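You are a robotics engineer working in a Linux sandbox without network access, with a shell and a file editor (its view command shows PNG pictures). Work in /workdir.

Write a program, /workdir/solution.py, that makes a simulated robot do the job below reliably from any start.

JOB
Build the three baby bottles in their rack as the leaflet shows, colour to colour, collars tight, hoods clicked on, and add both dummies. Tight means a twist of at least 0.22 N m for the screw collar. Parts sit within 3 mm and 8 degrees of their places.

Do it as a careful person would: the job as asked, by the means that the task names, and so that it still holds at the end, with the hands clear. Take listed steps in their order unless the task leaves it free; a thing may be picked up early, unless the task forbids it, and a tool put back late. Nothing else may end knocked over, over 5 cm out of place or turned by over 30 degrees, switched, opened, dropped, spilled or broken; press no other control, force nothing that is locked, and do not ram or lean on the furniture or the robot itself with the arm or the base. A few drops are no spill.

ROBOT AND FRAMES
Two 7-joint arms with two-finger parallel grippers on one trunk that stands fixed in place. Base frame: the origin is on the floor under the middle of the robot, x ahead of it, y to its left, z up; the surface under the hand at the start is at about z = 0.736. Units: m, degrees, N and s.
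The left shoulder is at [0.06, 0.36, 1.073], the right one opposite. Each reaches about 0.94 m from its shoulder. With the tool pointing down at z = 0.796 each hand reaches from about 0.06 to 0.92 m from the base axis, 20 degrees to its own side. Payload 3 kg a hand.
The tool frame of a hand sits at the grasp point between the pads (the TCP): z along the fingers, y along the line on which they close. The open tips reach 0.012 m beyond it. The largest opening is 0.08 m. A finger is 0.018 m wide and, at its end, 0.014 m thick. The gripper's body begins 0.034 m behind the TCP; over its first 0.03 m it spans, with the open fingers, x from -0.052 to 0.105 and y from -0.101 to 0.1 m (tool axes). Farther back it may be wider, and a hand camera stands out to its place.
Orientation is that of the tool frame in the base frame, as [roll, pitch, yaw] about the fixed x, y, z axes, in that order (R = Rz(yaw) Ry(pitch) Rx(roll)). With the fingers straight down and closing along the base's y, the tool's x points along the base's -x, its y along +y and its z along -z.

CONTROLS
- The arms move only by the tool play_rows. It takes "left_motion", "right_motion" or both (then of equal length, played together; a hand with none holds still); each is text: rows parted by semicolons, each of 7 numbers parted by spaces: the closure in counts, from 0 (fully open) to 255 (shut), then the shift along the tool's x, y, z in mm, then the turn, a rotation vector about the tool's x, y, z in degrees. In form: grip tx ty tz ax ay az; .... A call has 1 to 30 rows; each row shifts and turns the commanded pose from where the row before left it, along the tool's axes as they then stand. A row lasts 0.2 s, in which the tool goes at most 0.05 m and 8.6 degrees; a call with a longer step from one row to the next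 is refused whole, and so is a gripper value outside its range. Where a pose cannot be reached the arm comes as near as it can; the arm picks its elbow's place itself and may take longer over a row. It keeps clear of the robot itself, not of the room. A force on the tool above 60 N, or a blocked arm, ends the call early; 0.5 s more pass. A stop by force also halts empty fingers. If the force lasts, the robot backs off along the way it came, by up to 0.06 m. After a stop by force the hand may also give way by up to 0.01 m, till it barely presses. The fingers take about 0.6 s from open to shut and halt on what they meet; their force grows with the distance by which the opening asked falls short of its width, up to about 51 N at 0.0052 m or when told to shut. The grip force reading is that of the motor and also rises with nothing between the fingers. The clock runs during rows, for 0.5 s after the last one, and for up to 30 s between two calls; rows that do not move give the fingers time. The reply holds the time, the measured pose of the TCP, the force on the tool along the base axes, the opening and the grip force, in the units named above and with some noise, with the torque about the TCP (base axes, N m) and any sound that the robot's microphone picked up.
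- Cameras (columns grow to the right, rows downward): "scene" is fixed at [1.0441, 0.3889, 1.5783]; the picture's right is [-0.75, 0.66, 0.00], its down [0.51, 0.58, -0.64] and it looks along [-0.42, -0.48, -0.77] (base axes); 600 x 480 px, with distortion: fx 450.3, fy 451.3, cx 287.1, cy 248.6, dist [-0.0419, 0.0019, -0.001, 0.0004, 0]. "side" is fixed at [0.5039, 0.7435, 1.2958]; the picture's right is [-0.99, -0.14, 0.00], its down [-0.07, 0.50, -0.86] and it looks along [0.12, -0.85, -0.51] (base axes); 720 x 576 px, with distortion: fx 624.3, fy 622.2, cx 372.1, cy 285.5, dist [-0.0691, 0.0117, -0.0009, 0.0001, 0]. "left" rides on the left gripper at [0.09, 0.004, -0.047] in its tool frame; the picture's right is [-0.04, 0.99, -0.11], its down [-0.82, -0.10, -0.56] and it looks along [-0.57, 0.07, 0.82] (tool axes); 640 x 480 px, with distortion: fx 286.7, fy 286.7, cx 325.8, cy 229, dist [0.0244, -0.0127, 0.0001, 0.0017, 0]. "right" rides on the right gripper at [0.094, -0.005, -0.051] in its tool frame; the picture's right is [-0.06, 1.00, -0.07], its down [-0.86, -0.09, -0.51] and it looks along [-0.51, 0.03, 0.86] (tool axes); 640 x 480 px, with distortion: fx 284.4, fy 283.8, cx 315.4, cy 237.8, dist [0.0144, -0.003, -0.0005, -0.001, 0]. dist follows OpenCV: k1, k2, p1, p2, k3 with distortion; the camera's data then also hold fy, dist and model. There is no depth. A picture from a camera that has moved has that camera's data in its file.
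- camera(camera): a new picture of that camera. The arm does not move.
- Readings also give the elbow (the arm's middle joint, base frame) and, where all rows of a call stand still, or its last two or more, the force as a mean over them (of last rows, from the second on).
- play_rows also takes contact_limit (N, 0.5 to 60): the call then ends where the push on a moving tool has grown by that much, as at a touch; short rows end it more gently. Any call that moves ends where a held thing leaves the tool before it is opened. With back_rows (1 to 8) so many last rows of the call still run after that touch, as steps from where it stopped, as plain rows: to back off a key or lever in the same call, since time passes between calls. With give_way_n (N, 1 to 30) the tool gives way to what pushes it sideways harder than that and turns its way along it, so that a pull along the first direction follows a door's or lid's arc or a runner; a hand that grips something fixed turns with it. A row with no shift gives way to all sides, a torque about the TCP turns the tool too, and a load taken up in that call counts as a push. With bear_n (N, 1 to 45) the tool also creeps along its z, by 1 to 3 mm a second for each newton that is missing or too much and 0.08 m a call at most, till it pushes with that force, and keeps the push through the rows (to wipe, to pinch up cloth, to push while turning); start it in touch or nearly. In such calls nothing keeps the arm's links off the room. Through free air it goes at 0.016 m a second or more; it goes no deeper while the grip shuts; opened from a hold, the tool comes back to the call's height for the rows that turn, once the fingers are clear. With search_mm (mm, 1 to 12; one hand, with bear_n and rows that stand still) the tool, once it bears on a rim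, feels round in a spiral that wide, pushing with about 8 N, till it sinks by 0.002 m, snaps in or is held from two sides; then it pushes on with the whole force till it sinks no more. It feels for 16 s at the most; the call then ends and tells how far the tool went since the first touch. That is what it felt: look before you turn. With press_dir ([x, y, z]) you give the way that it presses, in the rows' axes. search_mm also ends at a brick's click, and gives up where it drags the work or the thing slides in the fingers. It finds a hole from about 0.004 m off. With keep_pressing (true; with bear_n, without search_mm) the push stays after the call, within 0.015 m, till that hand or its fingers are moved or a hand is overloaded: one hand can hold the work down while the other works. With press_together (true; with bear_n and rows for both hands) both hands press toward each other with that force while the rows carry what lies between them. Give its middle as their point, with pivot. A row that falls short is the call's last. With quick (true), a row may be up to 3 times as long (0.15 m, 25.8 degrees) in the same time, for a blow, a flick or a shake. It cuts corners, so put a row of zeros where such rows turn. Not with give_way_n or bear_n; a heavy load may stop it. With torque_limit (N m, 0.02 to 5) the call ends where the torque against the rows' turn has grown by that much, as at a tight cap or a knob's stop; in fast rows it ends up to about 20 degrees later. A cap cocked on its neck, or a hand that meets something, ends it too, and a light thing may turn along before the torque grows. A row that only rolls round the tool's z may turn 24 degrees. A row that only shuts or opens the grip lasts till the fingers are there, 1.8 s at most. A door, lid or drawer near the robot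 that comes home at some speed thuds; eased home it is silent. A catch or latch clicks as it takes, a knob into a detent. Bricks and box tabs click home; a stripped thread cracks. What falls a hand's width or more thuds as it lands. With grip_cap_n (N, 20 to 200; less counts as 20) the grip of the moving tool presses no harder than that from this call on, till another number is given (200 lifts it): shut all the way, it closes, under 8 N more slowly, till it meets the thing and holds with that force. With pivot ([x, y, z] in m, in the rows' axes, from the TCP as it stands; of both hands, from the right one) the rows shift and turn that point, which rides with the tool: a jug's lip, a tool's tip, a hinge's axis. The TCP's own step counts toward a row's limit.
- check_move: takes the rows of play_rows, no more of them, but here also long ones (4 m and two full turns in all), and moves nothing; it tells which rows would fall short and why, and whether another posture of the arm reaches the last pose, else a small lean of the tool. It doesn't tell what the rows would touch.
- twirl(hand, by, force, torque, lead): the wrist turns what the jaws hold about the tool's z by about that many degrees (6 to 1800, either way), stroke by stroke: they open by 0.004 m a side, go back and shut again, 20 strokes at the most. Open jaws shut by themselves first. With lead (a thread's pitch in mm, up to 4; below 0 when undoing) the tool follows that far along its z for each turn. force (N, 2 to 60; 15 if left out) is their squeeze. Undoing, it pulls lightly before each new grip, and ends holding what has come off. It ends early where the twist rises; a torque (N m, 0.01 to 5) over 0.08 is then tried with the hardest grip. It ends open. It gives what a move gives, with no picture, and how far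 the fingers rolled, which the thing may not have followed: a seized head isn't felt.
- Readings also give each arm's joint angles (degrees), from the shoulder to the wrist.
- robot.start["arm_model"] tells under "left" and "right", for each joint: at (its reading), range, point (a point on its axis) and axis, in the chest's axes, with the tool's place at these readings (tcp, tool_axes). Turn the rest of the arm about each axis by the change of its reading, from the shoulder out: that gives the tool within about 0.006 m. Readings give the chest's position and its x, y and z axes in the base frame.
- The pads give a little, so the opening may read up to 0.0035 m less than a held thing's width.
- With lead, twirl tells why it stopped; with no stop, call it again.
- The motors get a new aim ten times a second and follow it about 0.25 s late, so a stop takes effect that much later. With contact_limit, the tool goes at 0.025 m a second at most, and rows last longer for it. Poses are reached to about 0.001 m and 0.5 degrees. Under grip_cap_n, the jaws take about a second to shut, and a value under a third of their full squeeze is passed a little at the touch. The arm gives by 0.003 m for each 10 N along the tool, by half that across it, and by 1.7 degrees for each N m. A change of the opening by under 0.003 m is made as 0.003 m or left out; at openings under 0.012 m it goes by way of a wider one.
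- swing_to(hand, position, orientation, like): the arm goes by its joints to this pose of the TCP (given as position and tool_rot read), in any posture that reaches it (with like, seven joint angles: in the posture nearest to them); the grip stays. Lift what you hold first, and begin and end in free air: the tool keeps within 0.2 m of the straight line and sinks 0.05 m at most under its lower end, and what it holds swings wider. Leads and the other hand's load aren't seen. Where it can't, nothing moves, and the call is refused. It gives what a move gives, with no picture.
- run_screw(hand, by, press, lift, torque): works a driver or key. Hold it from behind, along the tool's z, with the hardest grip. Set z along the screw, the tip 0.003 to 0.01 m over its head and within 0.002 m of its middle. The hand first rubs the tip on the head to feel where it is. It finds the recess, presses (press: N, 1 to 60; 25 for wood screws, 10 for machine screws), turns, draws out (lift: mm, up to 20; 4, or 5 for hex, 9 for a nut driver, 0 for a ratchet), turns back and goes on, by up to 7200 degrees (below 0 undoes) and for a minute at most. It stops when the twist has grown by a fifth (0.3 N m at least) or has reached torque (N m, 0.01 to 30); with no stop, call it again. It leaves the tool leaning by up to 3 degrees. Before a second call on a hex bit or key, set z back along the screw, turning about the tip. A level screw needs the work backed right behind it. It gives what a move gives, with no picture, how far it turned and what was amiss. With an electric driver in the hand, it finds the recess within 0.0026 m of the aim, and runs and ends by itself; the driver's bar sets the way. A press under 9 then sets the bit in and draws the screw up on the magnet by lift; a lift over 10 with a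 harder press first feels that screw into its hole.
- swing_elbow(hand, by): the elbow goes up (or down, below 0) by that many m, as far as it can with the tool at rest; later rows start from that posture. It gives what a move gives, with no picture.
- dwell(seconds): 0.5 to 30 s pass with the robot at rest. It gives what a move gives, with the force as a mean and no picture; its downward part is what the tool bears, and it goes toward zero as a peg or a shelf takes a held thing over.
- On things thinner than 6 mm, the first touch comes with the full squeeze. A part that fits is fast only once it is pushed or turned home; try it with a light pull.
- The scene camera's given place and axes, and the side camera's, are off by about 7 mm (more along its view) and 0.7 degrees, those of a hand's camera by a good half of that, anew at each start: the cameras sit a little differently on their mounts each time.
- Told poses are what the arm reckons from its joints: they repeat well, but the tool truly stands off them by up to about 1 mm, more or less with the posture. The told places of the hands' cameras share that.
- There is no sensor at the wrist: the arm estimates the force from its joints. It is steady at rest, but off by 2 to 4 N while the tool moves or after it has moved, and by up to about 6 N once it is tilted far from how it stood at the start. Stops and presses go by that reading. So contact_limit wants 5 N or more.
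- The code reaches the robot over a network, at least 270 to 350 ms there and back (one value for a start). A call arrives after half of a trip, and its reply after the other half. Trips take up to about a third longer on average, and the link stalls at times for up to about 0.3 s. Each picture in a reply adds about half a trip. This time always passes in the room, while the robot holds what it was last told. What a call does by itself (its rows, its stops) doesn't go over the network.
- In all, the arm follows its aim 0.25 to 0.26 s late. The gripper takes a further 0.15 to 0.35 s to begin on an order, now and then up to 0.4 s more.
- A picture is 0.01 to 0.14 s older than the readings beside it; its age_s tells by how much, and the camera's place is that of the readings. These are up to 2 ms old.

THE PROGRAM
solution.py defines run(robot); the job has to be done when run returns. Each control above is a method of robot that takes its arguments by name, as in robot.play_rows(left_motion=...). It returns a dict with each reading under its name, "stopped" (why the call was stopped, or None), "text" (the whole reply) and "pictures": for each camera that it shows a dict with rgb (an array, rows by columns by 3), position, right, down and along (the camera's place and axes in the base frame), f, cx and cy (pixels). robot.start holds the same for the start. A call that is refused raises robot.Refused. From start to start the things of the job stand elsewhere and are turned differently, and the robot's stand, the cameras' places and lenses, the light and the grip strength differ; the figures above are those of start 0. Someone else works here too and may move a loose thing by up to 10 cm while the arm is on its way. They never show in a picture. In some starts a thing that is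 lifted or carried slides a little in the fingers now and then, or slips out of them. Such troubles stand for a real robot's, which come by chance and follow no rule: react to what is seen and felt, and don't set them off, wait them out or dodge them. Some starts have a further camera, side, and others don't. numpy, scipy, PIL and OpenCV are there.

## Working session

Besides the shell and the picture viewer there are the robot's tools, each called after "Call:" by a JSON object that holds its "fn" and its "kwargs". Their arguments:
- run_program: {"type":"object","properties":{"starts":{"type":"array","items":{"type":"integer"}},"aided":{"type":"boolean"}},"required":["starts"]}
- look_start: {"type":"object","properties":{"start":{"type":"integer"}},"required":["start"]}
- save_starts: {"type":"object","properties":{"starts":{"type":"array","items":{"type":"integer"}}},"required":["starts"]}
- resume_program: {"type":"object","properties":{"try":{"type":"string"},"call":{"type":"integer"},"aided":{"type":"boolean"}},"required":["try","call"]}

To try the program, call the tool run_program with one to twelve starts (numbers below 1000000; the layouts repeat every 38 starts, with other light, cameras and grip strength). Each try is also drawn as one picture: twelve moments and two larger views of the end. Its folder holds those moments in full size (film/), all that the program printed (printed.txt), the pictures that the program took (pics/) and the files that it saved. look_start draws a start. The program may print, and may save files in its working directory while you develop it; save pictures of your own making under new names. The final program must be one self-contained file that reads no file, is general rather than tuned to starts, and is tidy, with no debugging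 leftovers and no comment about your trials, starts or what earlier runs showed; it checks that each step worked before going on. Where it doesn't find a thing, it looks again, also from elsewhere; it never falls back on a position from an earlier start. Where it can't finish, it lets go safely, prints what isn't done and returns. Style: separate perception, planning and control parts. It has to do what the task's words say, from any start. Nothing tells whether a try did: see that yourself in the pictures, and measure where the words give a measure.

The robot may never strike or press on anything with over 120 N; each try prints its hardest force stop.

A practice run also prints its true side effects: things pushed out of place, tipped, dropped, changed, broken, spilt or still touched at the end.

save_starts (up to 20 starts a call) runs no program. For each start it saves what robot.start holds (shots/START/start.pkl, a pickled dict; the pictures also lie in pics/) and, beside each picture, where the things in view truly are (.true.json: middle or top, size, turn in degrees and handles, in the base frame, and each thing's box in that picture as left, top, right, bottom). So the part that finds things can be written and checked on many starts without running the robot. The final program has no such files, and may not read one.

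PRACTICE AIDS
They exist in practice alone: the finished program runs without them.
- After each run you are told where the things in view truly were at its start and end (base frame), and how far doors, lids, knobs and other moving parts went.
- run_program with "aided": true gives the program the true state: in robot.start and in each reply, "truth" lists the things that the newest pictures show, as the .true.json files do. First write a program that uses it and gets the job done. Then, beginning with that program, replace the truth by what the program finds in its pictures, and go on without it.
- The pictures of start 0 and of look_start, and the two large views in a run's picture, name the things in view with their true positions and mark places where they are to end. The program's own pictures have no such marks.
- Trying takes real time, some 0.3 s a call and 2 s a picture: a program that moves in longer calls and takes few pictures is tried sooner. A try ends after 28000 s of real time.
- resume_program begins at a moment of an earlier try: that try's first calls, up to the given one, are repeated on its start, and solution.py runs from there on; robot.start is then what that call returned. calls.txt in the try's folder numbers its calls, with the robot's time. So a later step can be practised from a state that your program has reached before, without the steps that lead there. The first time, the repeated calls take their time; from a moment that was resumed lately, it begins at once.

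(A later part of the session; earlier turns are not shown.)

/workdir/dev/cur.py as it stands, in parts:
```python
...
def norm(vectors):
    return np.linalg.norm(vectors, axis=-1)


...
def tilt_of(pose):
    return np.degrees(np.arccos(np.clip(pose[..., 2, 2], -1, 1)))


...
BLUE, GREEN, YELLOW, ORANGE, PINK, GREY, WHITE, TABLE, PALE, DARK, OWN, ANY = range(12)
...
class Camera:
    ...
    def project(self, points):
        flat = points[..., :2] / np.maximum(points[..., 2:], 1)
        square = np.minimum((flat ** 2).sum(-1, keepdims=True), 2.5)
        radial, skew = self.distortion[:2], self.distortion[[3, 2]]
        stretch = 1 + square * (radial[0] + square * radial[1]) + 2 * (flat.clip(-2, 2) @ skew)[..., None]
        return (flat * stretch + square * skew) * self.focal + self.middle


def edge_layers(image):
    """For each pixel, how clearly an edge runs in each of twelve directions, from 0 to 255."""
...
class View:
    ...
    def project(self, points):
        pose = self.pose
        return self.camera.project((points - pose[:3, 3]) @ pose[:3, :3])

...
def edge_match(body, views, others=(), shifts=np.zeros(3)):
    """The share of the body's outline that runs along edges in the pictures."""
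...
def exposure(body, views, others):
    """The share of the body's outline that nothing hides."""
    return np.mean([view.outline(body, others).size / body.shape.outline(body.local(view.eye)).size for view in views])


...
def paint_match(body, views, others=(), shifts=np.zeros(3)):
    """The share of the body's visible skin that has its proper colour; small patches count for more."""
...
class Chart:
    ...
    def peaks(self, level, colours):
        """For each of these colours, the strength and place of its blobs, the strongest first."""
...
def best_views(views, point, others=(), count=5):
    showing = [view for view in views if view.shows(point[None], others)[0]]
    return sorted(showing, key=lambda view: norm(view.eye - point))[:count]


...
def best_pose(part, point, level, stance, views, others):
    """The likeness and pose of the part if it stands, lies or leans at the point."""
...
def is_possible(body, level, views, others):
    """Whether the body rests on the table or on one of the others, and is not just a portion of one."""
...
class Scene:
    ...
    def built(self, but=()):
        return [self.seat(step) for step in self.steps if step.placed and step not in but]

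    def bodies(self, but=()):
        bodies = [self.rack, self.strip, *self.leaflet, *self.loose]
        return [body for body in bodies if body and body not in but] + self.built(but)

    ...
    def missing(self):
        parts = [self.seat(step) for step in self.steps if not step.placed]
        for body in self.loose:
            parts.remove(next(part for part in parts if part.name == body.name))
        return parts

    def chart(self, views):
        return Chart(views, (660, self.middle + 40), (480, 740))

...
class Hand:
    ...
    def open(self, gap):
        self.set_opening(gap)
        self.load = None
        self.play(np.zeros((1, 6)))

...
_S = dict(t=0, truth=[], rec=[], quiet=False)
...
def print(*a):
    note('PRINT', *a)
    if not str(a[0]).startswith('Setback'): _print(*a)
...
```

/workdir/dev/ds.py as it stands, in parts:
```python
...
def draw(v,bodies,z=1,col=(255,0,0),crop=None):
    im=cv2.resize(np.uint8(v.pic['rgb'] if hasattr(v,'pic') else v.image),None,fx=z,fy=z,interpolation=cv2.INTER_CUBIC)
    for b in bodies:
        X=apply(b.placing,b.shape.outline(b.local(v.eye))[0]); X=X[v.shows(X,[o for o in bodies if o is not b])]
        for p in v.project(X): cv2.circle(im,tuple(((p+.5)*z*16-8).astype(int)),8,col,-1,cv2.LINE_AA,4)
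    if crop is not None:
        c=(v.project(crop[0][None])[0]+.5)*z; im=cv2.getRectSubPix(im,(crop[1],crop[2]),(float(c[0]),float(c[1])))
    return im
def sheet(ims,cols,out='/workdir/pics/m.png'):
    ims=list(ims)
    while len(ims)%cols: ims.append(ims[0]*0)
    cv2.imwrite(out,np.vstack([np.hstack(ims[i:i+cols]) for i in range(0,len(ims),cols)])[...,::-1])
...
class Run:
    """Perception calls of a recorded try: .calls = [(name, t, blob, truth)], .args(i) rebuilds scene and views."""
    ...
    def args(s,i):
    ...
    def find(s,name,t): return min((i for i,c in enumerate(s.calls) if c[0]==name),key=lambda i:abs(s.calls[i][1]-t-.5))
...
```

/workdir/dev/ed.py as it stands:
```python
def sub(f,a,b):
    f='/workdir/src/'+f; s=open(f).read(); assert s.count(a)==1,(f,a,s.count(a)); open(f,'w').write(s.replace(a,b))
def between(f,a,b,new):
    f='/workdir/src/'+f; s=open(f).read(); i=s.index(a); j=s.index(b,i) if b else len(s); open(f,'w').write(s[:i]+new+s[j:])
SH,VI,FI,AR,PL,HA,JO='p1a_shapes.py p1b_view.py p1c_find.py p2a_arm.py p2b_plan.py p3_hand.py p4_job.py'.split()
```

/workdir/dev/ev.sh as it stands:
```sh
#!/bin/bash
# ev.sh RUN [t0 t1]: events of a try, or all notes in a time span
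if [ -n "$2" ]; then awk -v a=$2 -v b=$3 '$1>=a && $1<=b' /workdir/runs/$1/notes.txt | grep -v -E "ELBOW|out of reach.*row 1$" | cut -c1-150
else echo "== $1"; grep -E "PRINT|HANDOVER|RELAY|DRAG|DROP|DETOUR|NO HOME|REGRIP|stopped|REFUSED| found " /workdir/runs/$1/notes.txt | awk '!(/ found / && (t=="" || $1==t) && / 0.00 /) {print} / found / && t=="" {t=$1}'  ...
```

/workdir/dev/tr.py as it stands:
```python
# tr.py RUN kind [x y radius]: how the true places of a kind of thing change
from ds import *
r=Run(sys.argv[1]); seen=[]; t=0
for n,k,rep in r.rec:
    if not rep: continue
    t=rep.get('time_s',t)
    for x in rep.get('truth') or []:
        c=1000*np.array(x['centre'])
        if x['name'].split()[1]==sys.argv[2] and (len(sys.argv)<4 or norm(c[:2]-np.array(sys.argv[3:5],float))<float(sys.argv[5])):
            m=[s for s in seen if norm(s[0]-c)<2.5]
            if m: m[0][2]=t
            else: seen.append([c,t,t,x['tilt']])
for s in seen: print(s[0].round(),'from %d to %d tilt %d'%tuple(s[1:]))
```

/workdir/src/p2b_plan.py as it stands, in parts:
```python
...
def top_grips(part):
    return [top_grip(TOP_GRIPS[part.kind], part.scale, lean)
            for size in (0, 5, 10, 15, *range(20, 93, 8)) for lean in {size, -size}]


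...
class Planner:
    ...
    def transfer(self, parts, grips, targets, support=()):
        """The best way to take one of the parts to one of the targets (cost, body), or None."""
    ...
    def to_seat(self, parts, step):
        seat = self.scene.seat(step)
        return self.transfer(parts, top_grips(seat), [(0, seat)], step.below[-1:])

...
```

```bash
cd /workdir/dev; for s in 3 5 9; do ./ev.sh 025_start$s | grep -v -E "MISSING|All three"; grep -E " meet| met | offered| taken| set down" ../runs/025_start$s/notes.txt | cut -c1-170; done
```

```text
== 025_start3
 139 DROP blue hood [540.2 -130.1 867.6]
 254 DROP blue collar [539.5 -109.4 862.6]
 278 found blue collar [505.1 -109.2 751.2] 180.0 0.52 lies true[-0.1 0.2 0.8] t180
 330 HANDOVER collar left 11.8 180 180.0
 451 DROP teat [560.2 309.5 868.5]
 469 found teat [657.5 310.3 749.3] 110.7 0.50 lies true[-0.5 -0.3 0.7] t110
 515 HANDOVER teat left 61.6 -130 110.5
 595 ! teat blue: the other hand missed the part.
 639 found teat [542.9 -148.5 749.7] 109.7 0.51 lies true[-0.9 -0.5 0.3] t110
 653 HANDOVER teat right 36.9 140 109.9
 745 DROP vent [638.2 231.1 878.5]
 764 found vent [645.6 257.1 752.1] 76.5 0.39 leans true[0.4 -1.1 -0.1] t75
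 825 HANDOVER vent left 20.1 -70 75.4
 944 DROP dummy [660.7 -169.9 870.9]
 960 found yellow collar [676.4 -370.2 752.4] 0.00 0.59 stands 
 960 found dummy [695.6 -395.0 755.1] 59.6 0.39 leans true[0.4 -1.0 -1.1] t60
1007 RELAY dummy right 78.1 -28 [560.0 310.0 760.8]
1111 DROP blue bottle [820.5 -10.0 901.2]
1126 found green hood [809.1 112.5 758.4] 0.00 0.57 stands true[-0.1 -0.5 0.6] t0
1126 found blue bottle [877.1 71.3 763.2] 91.0 0.52 lies true[-1.1 -2.3 0.8] t90
1176 DRAG blue bottle left [867.7 59.9 799.5] [-35.4 -35.4 0.0] 60.0
1251 found blue bottle [891.7 61.1 763.2] 90.3 0.47 lies true[-0.7 -2.1 0.8] t90
1251 ! bottle blue: no hand gets at the part.
1296 DRAG blue bottle left [882.7 50.2 799.2] [-43.3 -25.0 0.0] 60.0
1343 found blue bottle [866.7 40.7 762.8] 90.7 0.53 lies true[-0.7 -1.7 0.2] t90
1389 DROP green collar [520.2 -249.7 861.7]
1508 DROP teat [519.9 -209.2 868.9]
1535 found teat [526.2 -146.2 750.1] 110.8 0.50 lies true[12.8 -4.8 7.9] t0
1582 HANDOVER teat left 62.1 -110 109.5
 374  meet [520.0 70.0 1070.4] [-0.0 -1.0 -0.1] [0.0 1.0 0.1] [12.6 2.1 0.0 136.1 96.1 77.9 -48.4] [24.9 11.2 0.0 129.6 113.0 78.4 35.5]
 389  met [-5.1 2.0 17.8 136.2 95.7 77.0 -48.1] [5.3 9.1 12.6 134.0 106.2 81.9 34.8]
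 389  offered [-0.3 0.4 0.2] [1.9 0.0 0.1] 0.39 true[-0.5 -1.1 0.2] t95
 398  taken 0.54 36.1 37.4 [-1.2 0.6 2.1] [2.2 3.6 1.1] 41.9
 420  set down [0.9 0.3 -0.2] [0.7 -0.7 5.2]
 571  meet [520.0 -70.0 1070.4] [-0.4 -0.8 -0.5] [-0.1 1.0 0.2] [29.1 14.5 0.0 109.7 66.3 70.6 -59.0] [4.6 11.5 0.0 133.8 95.5 98.3 -5.0]
 585  met [7.3 15.6 24.1 110.1 61.2 66.0 -56.8] [-1.2 13.2 -2.2 132.7 88.9 102.9 -5.6]
 585  offered [0.5 -0.4 0.0] [2.1 0.0 1.2] 0.29 true[1.9 -0.3 2.8] t89
 591  taken 7.35 23.9 11.4 [-1.6 -1.1 1.0] [1.1 1.7 0.8] 25.2
 611  set down [0.5 0.2 -1.3] [1.1 0.8 1.0]
 673  meet [520.0 -70.0 1070.4] [-0.4 0.8 -0.5] [0.1 -1.0 -0.1] [14.7 6.4 0.0 119.7 59.8 80.3 83.8] [28.2 4.1 0.0 132.6 112.6 62.6 -24.8]
 690  met [6.8 6.4 8.2 119.7 59.0 79.8 84.0] [32.8 -1.4 -11.6 138.7 107.1 67.1 -23.9]
 690  offered [0.1 0.1 -0.3] [-0.3 0.0 -0.5] 0.30 true[-0.3 -0.3 -0.8] t86
 699  taken 0.75 9.40 11.4 [1.1 5.3 1.7] [-0.5 -1.2 1.4] 25.7
 719  set down [-0.2 -0.4 1.0] [1.0 -0.1 0.7]
 878  meet [520.0 -70.0 1070.4] [0.0 0.0 -1.0] [-0.5 0.8 -0.3] [43.1 14.2 0.0 99.9 0.0 65.9 -11.9] [7.6 17.2 0.0 106.9 58.0 99.5 -116.7]
 892  met [30.5 14.6 13.9 99.9 -3.6 66.1 -9.8] [1.2 20.9 1.3 98.5 55.3 105.7 -114.9]
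 892  offered [0.2 0.4 -0.3] [-0.4 -0.5 -0.5] 0.41 true[-1.3 0.2 -0.5] t70
 902  taken 0.76 11.7 12.2 [-1.4 -1.4 -0.3] [0.7 -0.1 0.3] 8.30
 921  set down [0.6 0.5 1.1] [-0.5 -0.7 7.2]
1074  set down [0.1 0.5 0.7] [0.3 0.9 5.2]
1628  meet [420.0 -70.0 970.4] [0.0 0.0 -1.0] [-0.5 0.9 0.1] [50.1 9.1 0.0 122.7 0.0 48.2 -9.9] [7.3 24.6 0.0 128.3 72.0 105.7 -19.3]
1640  met [45.9 9.2 4.2 122.7 -1.0 48.0 -9.0] [-1.0 28.3 1.9 123.0 66.1 108.5 -18.5]
1640  offered [0.6 -0.8 -1.2] [-1.5 -0.7 -1.6] 0.23 
1648  taken 0.67 8.10 11.4 [-3.8 -2.9 1.4] [2.2 -0.5 -2.3] 25.0
1677  set down [-0.3 0.6 6.5] [1.8 -0.5 0.7]
== 025_start5
 147 DROP blue hood [460.2 -162.5 867.4]
 166 found blue hood [661.7 -275.5 760.1] 113.3 0.47 lies true[2.3 -2.5 -1.1] t114
 166 HANDOVER hood right 27.3 -120 113.3
 247 PRINT hood  [0]
 285 DROP blue collar [245.0 190.1 899.2]
 398 DROP teat [379.5 137.0 866.7]
 415 found teat [334.5 184.7 748.9] 110.2 0.50 lies true[-0.5 -0.7 0.1] t110
 463 HANDOVER teat right 22.3 -110 109.0
 544 ! teat blue: the other hand missed the part.
 582 found teat [417.1 22.5 748.6] 109.7 0.46 lies true[-1.1 -0.5 0.4] t110
 598 HANDOVER teat left 64.5 -80 109.9
 694 ! topple: the fingers missed the part.
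 716 found vent [783.9 -507.7 751.2] 74.6 0.45 lies true[0.1 -0.3 -0.2] t75
 716 RELAY vent right 44.3 60 [400.0 96.9 768.0]
 777 DROP dummy [480.4 -142.6 870.8]
 793 found dummy [553.5 -100.3 757.4] 131.2 0.65 lies true[-0.5 -0.7 -0.4] t132
 793 found blue collar [682.5 125.6 759.0] 157.2 0.35 leans 
 793 HANDOVER dummy right 58.0 -120 131.2
 866 PRINT dummy  [0, 0]
 892 DROP blue bottle [319.4 416.8 898.6]
 917 found blue bottle [314.1 449.4 763.1] 92.1 0.49 lies true[-0.1 0.6 -0.1] t90
 917 RELAY bottle left 77.1 -52 [420.0 16.9 788.7]
 956 PRINT bottle  [0]
 988 DROP green collar [600.0 -303.2 861.7]
1003 found green collar [562.8 -339.9 750.1] 180.0 0.59 lies true[-0.8 -0.1 0.9] t180
1003 HANDOVER collar left 38.9 -150 180.0
1082 PRINT collar  [0]
1107 DROP green hood [521.0 236.9 867.4]
1134 found green hood [522.8 309.6 760.2] 114.3 0.49 lies true[0.2 -0.6 -1.2] t114
1192 HANDOVER hood left 58.6 -140 114.6
1313 DROP teat [380.7 377.1 868.0]
1337 found teat [411.9 211.9 749.4] 109.4 0.45 lies true[0.1 -1.9 -0.4] t110
1387 DRAG teat right [404.1 216.5 779.9] [-35.4 -35.4 0.0] 0.00
1449 DRAG teat right [406.4 214.7 780.3] [-48.3 -12.9 0.0] 0.00
1486 found teat [394.6 194.2 748.2] 109.7 0.49 lies true[-0.6 -1.2 0.8] t110
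1486 HANDOVER teat left 28.1 -90 109.7
 199  meet [520.0 70.0 1069.9] [-0.0 0.5 -0.9] [-0.4 -0.9 0.1] [39.1 6.4 0.0 116.7 35.0 42.4 -44.1] [5.8 20.4 0.0 116.3 77.6 106.1 -32.9]
 213  met [46.6 6.7 -7.8 116.4 36.4 43.3 -45.1] [5.0 24.4 -6.0 110.7 74.8 112.6 -33.0]
 213  offered [-0.3 -1.9 -0.2] [2.0 -1.0 0.9] 0.25 true[1.7 6.0 0.3] t89
 222  taken 0.64 39.5 40.2 [2.1 0.8 1.5] [0.8 -1.0 0.1] 39.2
 243  set down [0.0 0.2 -0.7] [0.2 1.2 2.0]
 517  meet [520.0 70.0 1069.9] [-0.4 0.8 -0.5] [-0.1 -1.0 0.2] [29.1 14.5 0.0 109.8 66.3 70.6 -59.1] [4.3 12.5 0.0 132.5 93.8 99.4 -19.3]
 530  met [-3.7 17.5 36.5 110.4 57.6 63.3 -55.8] [10.4 15.1 -14.3 131.0 89.1 107.0 -20.1]
 530  offered [-0.5 0.3 0.4] [0.2 -0.2 -1.1] 0.20 true[7.1 -2.7 6.4] t75
 540  taken 6.19 0.00 11.0 [5.1 9.6 2.9] [0.3 -0.1 0.8] 22.7
 564  set down [0.4 -0.3 -2.0] [0.1 0.2 1.2]
 637  meet [520.0 -70.0 1069.9] [0.0 0.0 -1.0] [-0.6 0.8 -0.2] [43.1 14.2 0.0 100.0 -0.0 65.8 -11.9] [7.8 18.9 0.0 107.9 62.0 101.9 -133.1]
 650  met [31.1 14.7 13.3 99.8 -3.9 66.1 -9.3] [2.7 22.8 -0.2 99.9 59.3 108.1 -131.8]
 650  offered [-0.4 1.4 1.3] [0.6 0.9 1.4] 0.33 true[1.2 -2.2 0.1] t80
 658  taken 0.97 6.60 11.0 [0.5 -0.7 0.2] [1.7 0.6 -0.1] 22.7
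 677  set down [0.5 0.6 -0.1] [-0.8 -0.6 5.4]
 754  set down [0.1 -0.5 -1.9] [-0.4 1.3 -0.2]
 826  meet [520.0 70.0 1069.9] [-0.0 0.5 -0.9] [-0.4 -0.9 0.1] [39.1 6.4 0.0 116.7 35.0 42.4 -44.1] [4.6 21.2 0.0 115.6 76.8 106.9 -33.6]
 835  met [35.2 6.4 4.0 116.9 34.8 42.1 -44.0] [9.9 25.8 -12.9 109.7 76.2 115.5 -34.1]
 835  offered [-0.4 -0.5 -0.4] [0.1 -0.2 -2.1] 0.53 true[0.1 0.2 -0.2] t95
 844  taken 0.63 14.7 15.5 [2.0 1.3 1.3] [-0.5 0.2 0.0] 11.2
 863  set down [-0.2 -0.1 -1.5] [0.6 0.3 1.6]
 953  set down [-0.9 -0.2 0.8] [0.7 -0.1 -0.1]
1035  meet [520.0 -70.0 1069.9] [-0.0 -0.9 -0.5] [-0.3 1.0 0.1] [35.3 5.8 0.0 122.4 83.3 45.3 -85.7] [5.4 13.6 0.0 126.1 85.2 98.5 -24.1]
1049  met [-18.7 9.9 56.8 122.8 76.9 38.4 -84.3] [7.6 16.1 -9.9 123.1 81.2 105.3 -24.4]
1049  offered [1.3 -0.3 0.5] [1.4 0.3 3.1] 0.30 true[-0.1 1.1 0.8] t93
1059  taken 0.69 35.0 36.3 [1.3 -1.3 0.4] [1.2 0.6 -0.3] 40.3
1079  set down [0.7 0.1 -0.1] [0.0 -0.1 4.9]
1247  meet [520.0 -70.0 1069.9] [-0.4 -0.8 -0.5] [-0.2 1.0 0.1] [29.1 14.5 0.0 109.7 66.3 70.6 -59.0] [5.3 11.4 0.0 131.1 91.0 96.9 -3.0]
1259  met [5.2 15.9 26.5 110.3 60.6 65.4 -56.5] [6.4 13.1 -9.1 129.6 85.8 103.0 -3.0]
1259  offered [0.6 -0.6 -1.1] [3.8 0.9 -1.0] 0.28 true[3.8 -5.4 1.5] t94
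1268  taken 1.48 39.9 40.2 [3.6 -0.8 1.7] [1.2 1.7 1.6] 39.5
1289  set down [-0.1 0.2 0.1] [-0.6 -0.3 5.3]
1520  meet [520.0 -70.0 1069.9] [0.0 0.0 -1.0] [-0.6 0.8 -0.1] [43.1 14.2 0.0 100.0 -0.0 65.8 -11.9] [6.9 22.7 0.0 106.2 65.4 107.4 -134.8]
1534  met [12.0 16.9 34.8 99.8 -10.3 66.6 -5.3] [20.4 29.6 -23.0 97.1 69.8 120.2 -136.0]
1534  offered [-1.1 1.5 0.6] [0.1 -0.0 -0.9] 0.39 true[1.5 -2.4 -1.8] t90
1542  taken 0.55 6.30 11.0 [0.0 -1.1 0.0] [0.7 1.0 0.6] 22.7
1562  set down [0.3 0.4 0.8] [0.6 -0.2 6.6]
== 025_start9
  95 found teat [397.5 388.7 768.1] 1.23 0.42 leans true[0.5 0.3 -1.1] t0
 158 DROP blue hood [500.2 -425.5 878.7]
 177 found vent [591.6 -299.5 761.1] 76.2 0.40 leans true[0.4 -0.5 -1.1] t75
 234 found yellow collar [500.3 -222.7 761.3] 0.00 0.60 stands 
 234 found vent [697.1 -460.2 779.2] 0.00 0.55 stands true[-0.1 0.2 -1.2] t0
 290 DROP blue collar [418.4 294.1 871.4]
 306 found blue collar [417.2 229.7 761.1] 0.00 0.58 stands true[0.8 0.3 -0.1] t0
 419 DROP teat [498.6 -325.8 874.0]
 445 found teat [438.0 -171.7 758.7] 112.0 0.63 lies true[0.0 -0.3 0.3] t110
 489 HANDOVER teat right 27.2 -100 112.7
 605 DROP vent [460.3 -5.4 889.7]
 668 found vent [743.0 -109.1 771.8] 176.9 0.28 leans 
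 668 RELAY vent right 55.1 -36 [500.0 -365.6 778.0]
 730 HANDOVER vent right 17.9 180 180.0
 739 ! vent blue: the part is not where it was.
 780 DROP dummy [420.5 313.8 878.5]
 848 found vent [742.4 -109.9 777.3] 180.0 0.29 leans 
 899 DROP blue bottle [601.4 -305.5 908.5]
 924 found blue bottle [555.3 -347.7 772.2] 90.8 0.64 lies true[-0.3 -0.3 0.8] t90
 982 found vent [746.0 -317.6 778.1] 180.0 0.30 leans 
 982 RELAY bottle right 52.6 -52 [460.0 -5.6 798.9]
1088 DROP green collar [501.7 195.0 870.5]
1104 found green collar [540.0 215.0 760.5] 180.0 0.57 lies true[1.0 0.0 0.5] t180
1160 HANDOVER collar left 51.1 -150 180.0
1283 DROP green hood [620.6 -125.2 877.6]
1301 found green hood [698.2 -143.7 769.0] 112.8 0.63 lies true[-1.2 0.7 -0.0] t113
1354 HANDOVER hood right 38.4 -120 113.2
1479 DROP teat [620.6 -205.9 876.3]
1505 found teat [723.6 -236.2 772.3] 0.00 0.58 stands true[0.4 0.2 -1.3] t0
 541  meet [520.0 70.0 979.7] [0.0 0.0 -1.0] [-0.6 -0.8 -0.0] [43.1 19.3 0.0 106.5 -0.0 54.2 -11.9] [6.6 34.5 0.0 104.9 66.6 107.8 -8.4]
 551  met [24.1 20.3 20.7 106.6 -8.5 54.5 -6.5] [-10.0 39.7 14.1 97.8 57.7 106.9 -4.0]
 551  offered [1.2 0.9 -1.8] [-2.2 1.4 -4.1] 0.36 true[0.8 -1.1 -0.9] t97
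 561  taken 0.79 6.60 11.1 [-0.3 1.8 -1.6] [-1.2 -0.4 -0.5] 24.5
 581  set down [-0.1 0.2 1.3] [-1.8 -3.2 -0.5]
 726  set down [0.7 0.1 0.1] [-2.2 1.2 4.5]
1055  set down [-0.3 -1.1 3.6] [-0.6 0.7 -0.7]
1213  meet [520.0 -70.0 1079.7] [-0.0 -0.9 -0.5] [-0.3 1.0 0.1] [35.3 4.9 0.0 122.3 82.3 45.5 -84.3] [5.5 12.6 0.0 125.9 85.3 98.4 -22.9]
1225  met [-11.2 7.3 48.3 122.5 78.5 41.0 -83.7] [-24.4 16.1 24.2 123.4 75.7 97.9 -22.0]
1225  offered [-0.0 0.1 0.0] [0.8 0.2 1.2] 0.39 true[-0.6 0.2 0.3] t93
1235  taken 1.20 35.7 36.5 [-1.7 1.9 -0.2] [-0.3 -0.1 -1.1] 41.3
1254  set down [0.2 -0.1 0.4] [-1.1 -0.6 4.5]
1410  meet [420.0 70.0 1079.7] [-0.0 0.5 -0.9] [-0.4 -0.9 0.1] [46.9 -6.4 0.0 131.6 34.5 37.1 -37.8] [7.1 5.4 0.0 135.8 77.4 104.2 -38.2]
1424  met [33.4 -6.7 13.2 131.5 36.4 38.0 -38.9] [-13.6 9.1 13.8 131.5 70.4 107.0 -37.9]
1424  offered [0.6 0.4 -2.0] [3.6 -1.9 1.1] 0.36 true[0.6 1.8 1.0] t93
1431  taken 0.76 40.3 40.5 [-0.7 0.4 -2.4] [-2.7 1.5 0.8] 39.2
1452  set down [0.1 -0.0 0.5] [-1.3 0.8 -1.2]
```

```bash
cd /workdir/dev; ls ../runs/024_start3; for s in 3 5 6 7 8 9; do ./ev.sh 024_start$s | grep -E "==|DROP|found|!" | cut -c1-100; done | head -150
```

```text
calls.txt
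film
film.png
notes.txt
pics
printed.txt
rec.pkl
sights.pkl
solution.py
== 024_start3
 160 DROP blue bottle [741.3 134.7 903.5] 22
 165 ! bottle blue: the part slipped out of the fingers.
 247 ! bottle yellow: the part does not sit right.
 290 DROP vent [715.3 66.8 959.8] 13
 295 ! vent blue: the part slipped out of the fingers.
 311 found vent [713.9 6.5 758.3] 76.0 0.36 leans true[-0.9 -0.5 -0.3] t75
 342 ! vent blue: the part slipped out of the fingers.
 408 ! vent yellow: no hand gets at the part.
 435 ! vent yellow: no hand gets at the part.
 460 ! vent yellow: no hand gets at the part.
 490 ! vent yellow: no hand gets at the part.
 515 ! vent yellow: no hand gets at the part.
 543 ! vent yellow: no hand gets at the part.
 676 DROP blue collar [658.7 47.5 911.2] 2
 680 ! collar blue: the part slipped out of the fingers.
 699 found blue collar [621.5 20.9 763.1] 67.3 0.34 leans true[-0.5 -0.9 0.9] t66
 732 ! collar blue: the rack is not where it was.
 736 ! collar blue: there is no place to set the part down.
 738 ! collar blue: there is no place to set the part down.
 740 ! collar blue: there is no place to set the part down.
 743 ! collar blue: there is no place to set the part down.
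== 024_start5
 170 DROP green bottle [595.1 107.7 930.5] 9
 174 ! bottle green: the part slipped out of the fingers.
 240 DROP vent [676.9 118.8 935.7] 5
 244 ! vent blue: the part slipped out of the fingers.
 263 found vent [712.4 -59.5 752.0] 75.2 0.33 leans true[0.6 -2.5 -1.0] t75
 324 ! vent green: the fingers missed the part.
 345 found vent [656.7 -315.4 751.0] 74.9 0.43 lies true[-0.7 1.4 -0.0] t75
 514 DROP teat [598.1 149.4 899.3] 3
 519 ! teat green: the part slipped out of the fingers.
 537 found teat [575.5 261.2 757.7] 0.00 0.54 stands true[0.5 0.8 -0.7] t0
 669 DROP blue collar [859.1 -97.4 880.9] 13
 673 ! collar blue: the part slipped out of the fingers.
 689 found blue collar [873.2 -11.0 754.2] 180.0 0.49 lies true[-0.2 0.0 -0.2] t180
 689 ! collar blue: no hand gets at the part.
 716 ! collar blue: no hand gets at the part.
 737 ! collar blue: no hand gets at the part.
 760 ! collar blue: no hand gets at the part.
 780 ! collar blue: no hand gets at the part.
1049 DROP green hood [617.9 95.6 931.3] 2
1053 ! hood green: the part slipped out of the fingers.
1071 found green hood [723.0 35.9 757.5] 0.00 0.60 stands true[1.0 -0.9 0.5] t0
1189 DROP dummy [629.3 163.3 897.1] 24
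1193 ! dummy 1: the part slipped out of the fingers.
1210 found dummy [588.8 249.7 754.5] 59.7 0.64 lies true[0.2 1.3 -1.5] t59
1320 ! collar blue: no hand gets at the part.
1342 ! collar blue: no hand gets at the part.
1369 ! collar blue: no hand gets at the part.
1409 ! collar blue: no hand gets at the part.
1430 ! collar blue: no hand gets at the part.
== 024_start6
 127 DROP blue bottle [599.3 -186.2 915.2] 16
 131 ! bottle blue: the part slipped out of the fingers.
 257 DROP vent [598.1 -186.9 937.1] 4
 261 ! vent blue: the part slipped out of the fingers.
 276 found vent [682.9 -257.3 751.5] 75.2 0.41 leans true[-0.9 0.3 -1.5] t75
 340 ! vent green: the rack is not where it was.
 404 ! vent yellow: no hand gets at the part.
 425 ! vent yellow: no hand gets at the part.
 446 ! vent yellow: no hand gets at the part.
 469 ! vent yellow: no hand gets at the part.
 490 ! vent yellow: no hand gets at the part.
 512 ! vent yellow: no hand gets at the part.
 626 DROP blue collar [599.6 -186.5 935.5] 16
 630 ! collar blue: the part slipped out of the fingers.
 768 ! collar green: the part is not where it was.
 786 found green collar [584.3 -495.3 750.7] 0.00 0.62 stands true[-1.3 0.3 0.3] t0
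 997 DROP green hood [611.2 -220.5 941.1] 9
1001 ! hood green: the part slipped out of the fingers.
1019 found green hood [592.0 -246.9 757.1] 180.0 0.50 lies true[-2.0 -0.1 0.9] t180
1019 found dummy [605.1 -400.7 753.3] 58.3 0.39 leans true[-0.1 0.7 -0.3] t59
1063 found green hood [585.5 -275.8 760.0] 112.3 0.34 leans true[-0.5 0.8 -1.0] t113
1127 found green hood [513.1 113.6 759.3] 113.1 0.52 lies true[-1.1 0.4 -0.3] t113
1243 found green hood [515.4 128.2 757.2] 0.00 0.63 stands true[-0.4 -0.2 0.8] t0
1320 DROP dummy [654.7 -144.0 889.0] 7
1324 ! dummy 1: the part slipped out of the fingers.
1339 found dummy [799.0 -133.5 755.2] 60.3 0.65 lies true[1.0 0.5 -2.2] t59
1430 ! vent yellow: no hand gets at the part.
1454 ! vent yellow: no hand gets at the part.
1480 ! vent yellow: no hand gets at the part.
1525 ! vent yellow: no hand gets at the part.
1550 ! vent yellow: no hand gets at the part.
== 024_start7
 130 DROP blue bottle [629.6 158.6 941.5] 8
 135 ! bottle blue: the part slipped out of the fingers.
 227 DROP vent [629.7 160.2 946.2] 2
 231 ! vent blue: the part slipped out of the fingers.
 243 found vent [736.2 127.2 747.4] 75.8 0.39 leans true[-0.2 -0.2 -0.4] t75
 398 ! vent yellow: the rack is not where it was.
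 557 DROP teat [643.3 91.3 950.4] 7
 561 ! teat yellow: the part slipped out of the fingers.
 579 found teat [644.5 259.7 744.6] 109.2 0.46 lies true[-0.5 -0.7 -0.6] t110
 786 found teat [570.9 -129.1 753.8] 0.00 0.55 stands true[1.1 0.1 -0.8] t0
1221 DROP dummy [543.4 -11.8 875.3] 13
1225 ! dummy 2: the part slipped out of the fingers.
1301 found dummy [538.9 -50.5 749.2] 58.9 0.46 lies true[0.1 -0.5 -0.2] t59
1381 found dummy [446.6 165.8 749.7] 59.5 0.64 lies true[0.4 0.2 -0.7] t59
1508 DROP yellow collar [623.9 -9.8 957.9] 6
1512 ! collar yellow: the part slipped out of the fingers.
1530 found yellow collar [712.2 28.0 746.4] 180.0 0.32 leans 
1574 found yellow collar [755.5 14.6 746.5] 180.0 0.44 lies 
1609 found yellow collar [756.6 62.1 746.4] 180.0 0.37 leans 
1677 found yellow collar [758.7 108.4 746.4] 180.0 0.42 lies 
1714 found yellow collar [757.4 62.6 746.6] 180.0 0.41 leans 
== 024_start8
 129 DROP blue bottle [439.4 66.0 989.2] 8
 133 ! bottle blue: the part slipped out of the fingers.
 150 found blue bottle [503.6 203.1 768.6] 90.3 0.67 lies true[-1.6 -2.1 -0.6] t90
 180 ! bottle blue: the rack is not where it was.
 217 found blue bottle [462.5 239.6 797.7] 0.00 0.69 stands true[-0.5 0.4 -1.7] t0
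 345 DROP vent [440.5 67.9 952.2] 9
 349 ! vent blue: the part slipped out of the fingers.
 368 found vent [438.6 28.0 762.7] 74.9 0.43 lies true[0.4 -0.0 -0.7] t75
 576 DROP teat [623.3 66.0 906.0] 4
 580 ! teat yellow: the part slipped out of the fingers.
 599 found teat [623.1 172.2 762.1] 0.00 0.61 stands true[-0.1 -0.2 -0.1] t0
 778 DROP green collar [537.2 -49.5 918.9] 3
 794 ! collar green: the part slipped out of the fingers.
 813 found green collar [536.6 -126.9 756.5] 0.00 0.55 stands true[0.4 -0.1 -0.5] t0
1075 DROP blue hood [441.5 66.7 951.3] 10
1089 ! hood blue: the part slipped out of the fingers.
1107 found blue hood [494.3 -13.5 770.0] 0.00 0.44 stands true[-0.3 -0.5 0.0] t0
1142 ! hood blue: the part is not where it was.
1163 found blue hood [494.4 -13.8 769.8] 0.00 0.56 stands true[-0.4 -0.2 0.2] t0
1192 ! hood blue: the part is not where it was.
1213 found blue hood [494.5 -13.7 769.8] 0.00 0.56 stands true[-0.5 -0.3 0.2] t0
1242 ! hood blue: the part is not where it was.
1262 found blue hood [494.6 -13.7 769.6] 0.00 0.55 stands true[-0.6 -0.3 0.4] t0
1292 ! hood blue: the part is not where it was.
1313 found blue hood [494.5 -13.5 769.9] 0.00 0.55 stands true[-0.5 -0.5 0.1] t0
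1342 ! hood blue: the part is not where it was.
1364 found blue hood [494.5 -13.8 769.8] 0.00 0.56 stands true[-0.5 -0.2 0.2] t0
1480 DROP dummy [461.8 0.4 856.3] 20
1484 ! dummy 1: the part slipped out of the fingers.
1604 found blue hood [494.2 -48.7 769.5] 19.2 0.47 leans true[-0.2 -0.3 0.5] t20
1637 ! hood blue: something is in the fingers' way.
== 024_start9
  90 found teat [397.5 388.8 767.3] 1.21 0.43 leans true[0.5 0.2 -0.3] t0
 191 DROP yellow bottle [609.7 -31.4 957.0] 10
 195 ! bottle yellow: the part slipped out of the fingers.
 213 found yellow bottle [621.1 -7.9 808.6] 43.9 0.29 leans true[-0.1 -1.1 -0.6] t46
 229 ! bottle yellow: the part is not where it was.
 306 found yellow bottle [622.6 -8.0 808.2] 43.1 0.31 leans true[-1.6 -1.0 -0.2] t46
 444 DROP vent [609.9 -31.6 946.4] 1
 448 ! vent yellow: the part slipped out of the fingers.
 520 found vent [743.3 -211.2 777.3] 180.0 0.29 leans 
 549 ! vent yellow: the part is not where it was.
 623 ! vent yellow: the part is nowhere to be seen.
```

```bash
cd /workdir/dev; export OMP_NUM_THREADS=1 OPENBLAS_NUM_THREADS=1; cat > h3.py <<'E'
from ds import *
ims=[]
for r,t in (('024_start3',732),('024_start6',340),('024_start7',398),('024_start8',180)):
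    R=Run(r); i=R.find('aim',t); (sc,step,v,held),k=R.args(i)
    others=[*sc.bodies(but=[sc.rack]),*held]
    print(r,step.label,'lean',180-tilt_of(v.tool),v.tool[2,0],'expo',exposure(sc.rack,[v],others),edge_match(sc.rack,[v],others),paint_match(sc.rack,[v],others))
    ims.append(draw(v,[sc.rack,*sc.built(),*held],0.8))
sheet(ims,2)
for r in glob.glob('/workdir/runs/024*'):
    L=[l.split() for l in open(r+'/notes.txt') if ' lean ' in l]
    print(r[-6:],[(l[2] if l[1]=='the' else l[1],l[-3],l[-1]) for l in L if abs(float(l[-1]))>15])
E
python3 h3.py
```

```text
024_start3 the collar at the blue ring lean 60.30558139641251 -0.8686769281223915 expo 0.055676855895196505 0.41507873 0.18586844903462518
024_start6 the vent at the green ring lean 43.92939349351283 -0.6937419873139151 expo 0.0 0.0 0.0
024_start7 the vent at the yellow ring lean 44.00696780773498 -0.694745279387857 expo 0.009202453987730062 0.1779581 0.9862347646167148
024_start8 the bottle at the blue ring lean 51.746569981642125 -0.7852773913518311 expo 0.0 0.0 0.0
start5 [('vent', '39.2', '-36'), ('vent', '109.6', '60'), ('teat', '19.9', '20'), ('collar', '60.3', '36'), ('dummy', '46.5', '-20'), ('dummy', '71.4', '-36'), ('dummy', '76.5', '52')]
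start8 [('bottle', '47.5', '-52'), ('vent', '69.5', '-20'), ('dummy', '85.3', '44'), ('hood', '29.4', '28'), ('hood', '25.7', '28')]
start9 [('bottle', '57.2', '36'), ('bottle', '46.2', '-28'), ('vent', '55.8', '-60')]
start3 [('bottle', '27.6', '28'), ('collar', '90.5', '-60')]
start7 [('vent', '45.7', '-44'), ('dummy', '40.4', '60')]
start6 [('bottle', '59.3', '-44'), ('vent', '55.7', '-44'), ('dummy', '48.8', '60'), ('dummy', '100.3', '52')]
```

View /workdir/pics/m.png

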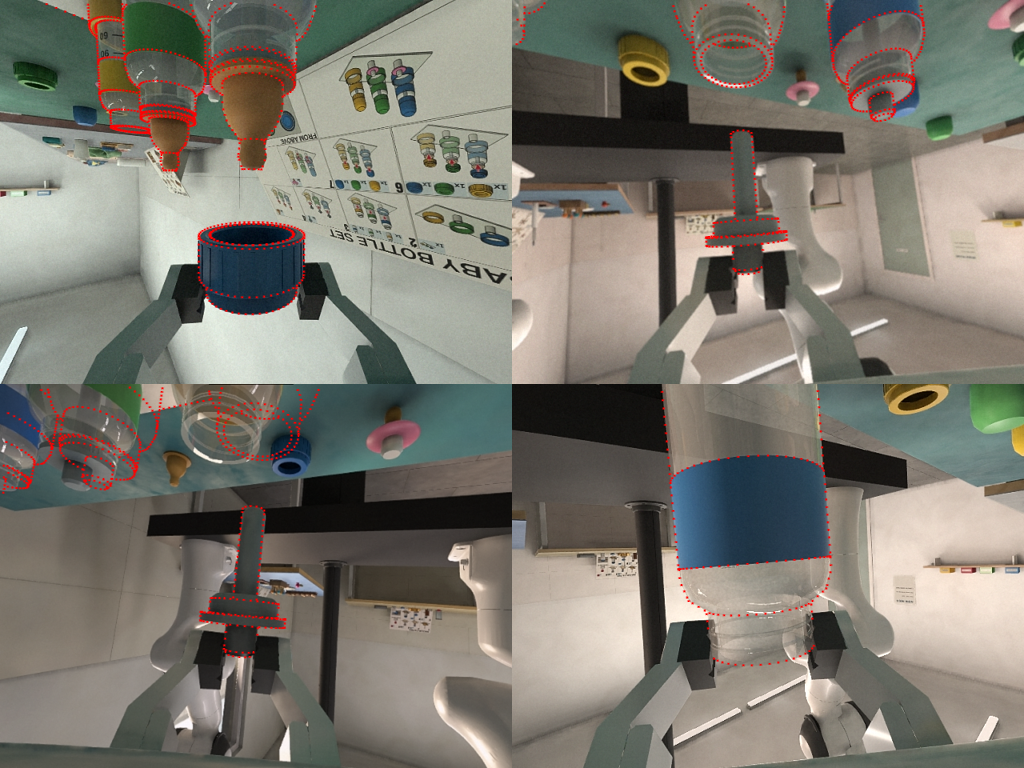

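```bash
cd /workdir/dev; export OMP_NUM_THREADS=1 OPENBLAS_NUM_THREADS=1; python3 - <<'E'
from ed import *
sub(PL,'''        return self.transfer(parts, top_grips(seat), [(0, seat)], step.below[-1:])''','''        grips = [grip for grip in top_grips(seat) if grip.lean > -30 or step.kind == "dummy"]  # the camera has to see the rack
        return self.transfer(parts, grips, [(0, seat)], step.below[-1:])''')
E
python3 tr.py 024_start9 vent | tail -8; cat > h4.py <<'E'
from ds import *
R=Run('024_start9'); cur._S['echo']=1
ims=[]
for t in (465,520):
    i=R.find('update',t); (sc,V),k=R.args(i); T=[x for x in R.calls[i][3] if 'vent' in x['name']]; print(R.calls[i][1],[(x['centre'],x['tilt']) for x in T])
    c=min((1000*np.array(x['centre']) for x in T if x['tilt']>5),key=lambda c:norm(c-sc.rack.centre),default=c if t>500 else None)
    ims+=[draw(v,[],2,crop=(c,300,260)) for v in best_views(V,c,sc.leaflet)[:4]]
    print([(round(s,2),p) for s,p in sc.chart(V).peaks(sc.level,[GREY])[GREY][:12]])
sheet(ims,4)
E
python3 h4.py
```

```text
[745.  24. 838.] from 441 to 441 tilt 0
[661. -19. 763.] from 444 to 754 tilt 84
[660. -18. 823.] from 756 to 756 tilt 84
[607. -31. 914.] from 763 to 765 tilt 1
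[607. -31. 964.] from 767 to 773 tilt 1
[607. -30. 875.] from 781 to 781 tilt 1
[608. -31. 840.] from 784 to 801 tilt 0
[607. -31. 843.] from 791 to 791 tilt 0
464.7 [([0.626, 0.137, 0.841], 0), ([0.619, 0.053, 0.841], 0), ([0.661, -0.019, 0.763], 84)]
[(np.float64(0.78), array([620.  ,  54.4 , 856.53])), (np.float64(0.71), array([625.  , 139.4 , 856.53])), (np.float64(0.66), array([880.  , 139.4 , 757.53])), (np.float64(0.66), array([510.  , 274.4 , 757.53])), (np.float64(0.66), array([890.  , 319.4 , 757.53])), (np.float64(0.65), array([835.  , 124.4 , 779.53])), (np.float64(0.65), array([805.  , 114.4 , 790.53])), (np.float64(0.65), array([855.  , 294.4 , 779.53])), (np.float64(0.65), array([825.  , 274.4 , 790.53])), (np.float64(0.65), array([780.  , 104.4 , 801.53])), (np.float64(0.65), array([795.  , 254.4 , 801.53])), (np.float64(0.64), array([760.  , 229.4 , 812.53]))]
520.5 [([0.626, 0.137, 0.841], 0), ([0.619, 0.053, 0.841], 0), ([0.661, -0.019, 0.763], 84)]
[(np.float64(0.87), array([625.  , 139.4 , 856.53])), (np.float64(0.85), array([620.  ,  54.4 , 856.53])), (np.float64(0.72), array([670.  , -20.6 , 768.53])), (np.float64(0.59), array([290.  , 129.4 , 911.53])), (np.float64(0.58), array([295.  , 109.4 , 911.53])), (np.float64(0.57), array([205.  , 169.4 , 900.53])), (np.float64(0.57), array([210.  , 144.4 , 900.53])), (np.float64(0.55), array([235.  , 174.4 , 900.53])), (np.float64(0.55), array([265.  , 154.4 , 889.53])), (np.float64(0.55), array([330.  , 104.4 , 900.53])), (np.float64(0.54), array([615.  , 149.4 , 768.53])), (np.float64(0.53), array([395.  ,  79.4 , 911.53]))]
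```

View /workdir/pics/m.png

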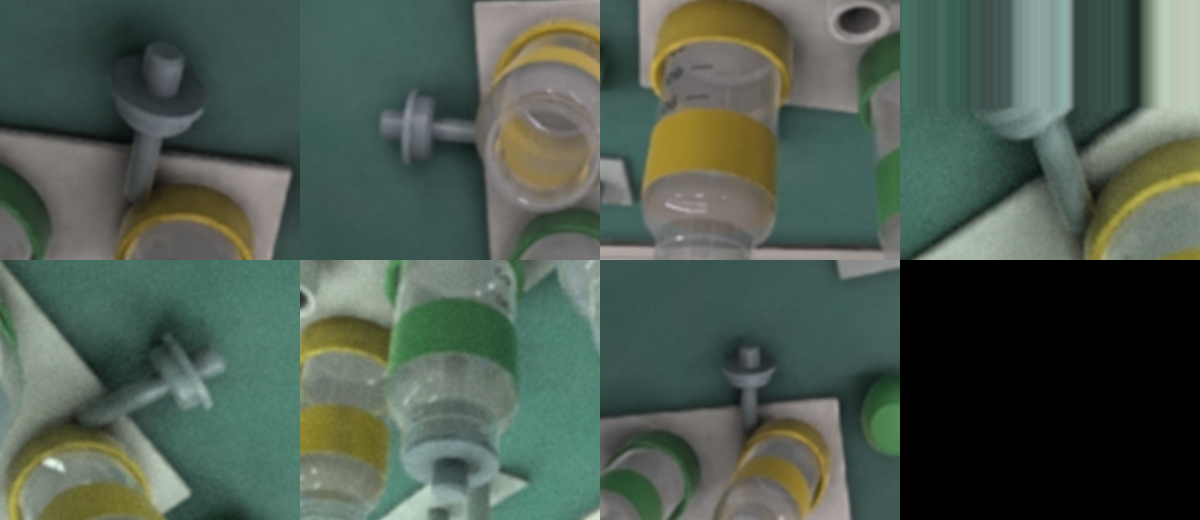

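```bash
cd /workdir/dev; export OMP_NUM_THREADS=1 OPENBLAS_NUM_THREADS=1; cat > h4.py <<'E'
from ds import *
R=Run('024_start9'); cur._S['echo']=1
ims=[]
for t in (465,520):
    i=R.find('update',t); (sc,V),k=R.args(i); c=np.array([661,-19,763.]); part=[p for p in sc.missing() if p.kind=='vent'][0]
    pk=sc.chart(V).peaks(sc.level,[GREY]); print([(j,round(s,2),p) for j,(s,p) in enumerate(pk[GREY]) if norm(p-c)<30], len(pk[GREY]))
    p=[p for s,p in pk[GREY] if norm(p-c)<30][0]; O=sc.bodies(); W=best_views(V,p,sc.leaflet)
    for st in ('lies','leans'):
        s,b=best_pose(part,p,sc.level,st,W,O); print(st,s,b.centre,tilt_of(b.pose),exposure(b,W,O),[(round(float(edge_match(b,[v],O)),2),round(float(paint_match(b,[v],O)),2)) for v in W],is_possible(b,sc.level,W,O))
    ims+=[draw(v,[b],3,crop=(c,300,260)) for v in W[:4]]
sheet(ims,4)
E
python3 h4.py
```

```text
[(29, np.float64(0.45), array([675.  , -20.6 , 768.53]))] 107
lies 0.38856941588052485 [661.14 -19.29 764.36] 83.60727107823364 0.6266694033935413 [(0.39, 0.94), (0.37, 0.99), (0.0, 0.0)] True
leans 0.3855971904493897 [661.   -19.36 764.32] 83.95397743882431 0.6167328042328042 [(0.38, 0.95), (0.37, 0.99), (0.0, 0.0)] True
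[(2, np.float64(0.72), array([670.  , -20.6 , 768.53]))] 56
lies 0.2686714077334113 [661.21 -18.87 763.33] 82.83136453654882 0.759827067669173 [(0.3, 0.98), (0.0, 0.0), (0.31, 0.9), (0.22, 0.98), (0.22, 0.86)] True
leans 0.2686843712126142 [661.09 -18.93 763.3 ] 83.33868953246781 0.7600391330523781 [(0.3, 0.98), (0.0, 0.0), (0.32, 0.9), (0.21, 0.99), (0.22, 0.87)] True
```

```bash
cd /workdir/dev; export OMP_NUM_THREADS=1 OPENBLAS_NUM_THREADS=1; cat > h5.py <<'E'
from ds import *
R=Run('024_start9')
i=R.find('update',520); (sc,V),k=R.args(i); c=np.array([661,-19,763.]); part=[p for p in sc.missing() if p.kind=='vent'][0]
p=np.array([670.,-20.6,768.5]); O=sc.bodies(); W=best_views(V,p,sc.leaflet); s,b=best_pose(part,p,sc.level,'lies',W,O)
ims=[]
for w in (0,.2,.4):
    for v in W: v.edges=edge_layers(np.dstack([v.image,w*cv2.GaussianBlur(np.float32(v.paints[...,TABLE]),(0,0),.7)]))
    print(w,[round(float(edge_match(b,[v],O)),2) for v in W])
    for v in W:
        q=v.project(c[None])[0]
        for a in ([v.image,np.dstack([v.paints[...,TABLE]]*3)] if w==.2 else [np.dstack([v.edges.max(-1)]*3)]):
            ims.append((len(ims) if 0 else (w,a is v.image),cv2.resize(cv2.getRectSubPix(np.uint8(a),(80,66),(float(q[0]),float(q[1]))),None,fx=3,fy=3,interpolation=0)))
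sheet([im for _,im in sorted(ims,key=lambda x:x[0])],5)
E
python3 h5.py
```

```text
0 [0.3, 0.0, 0.31, 0.22, 0.22]
0.2 [0.31, 0.0, 0.3, 0.24, 0.21]
0.4 [0.31, 0.0, 0.3, 0.26, 0.22]
```

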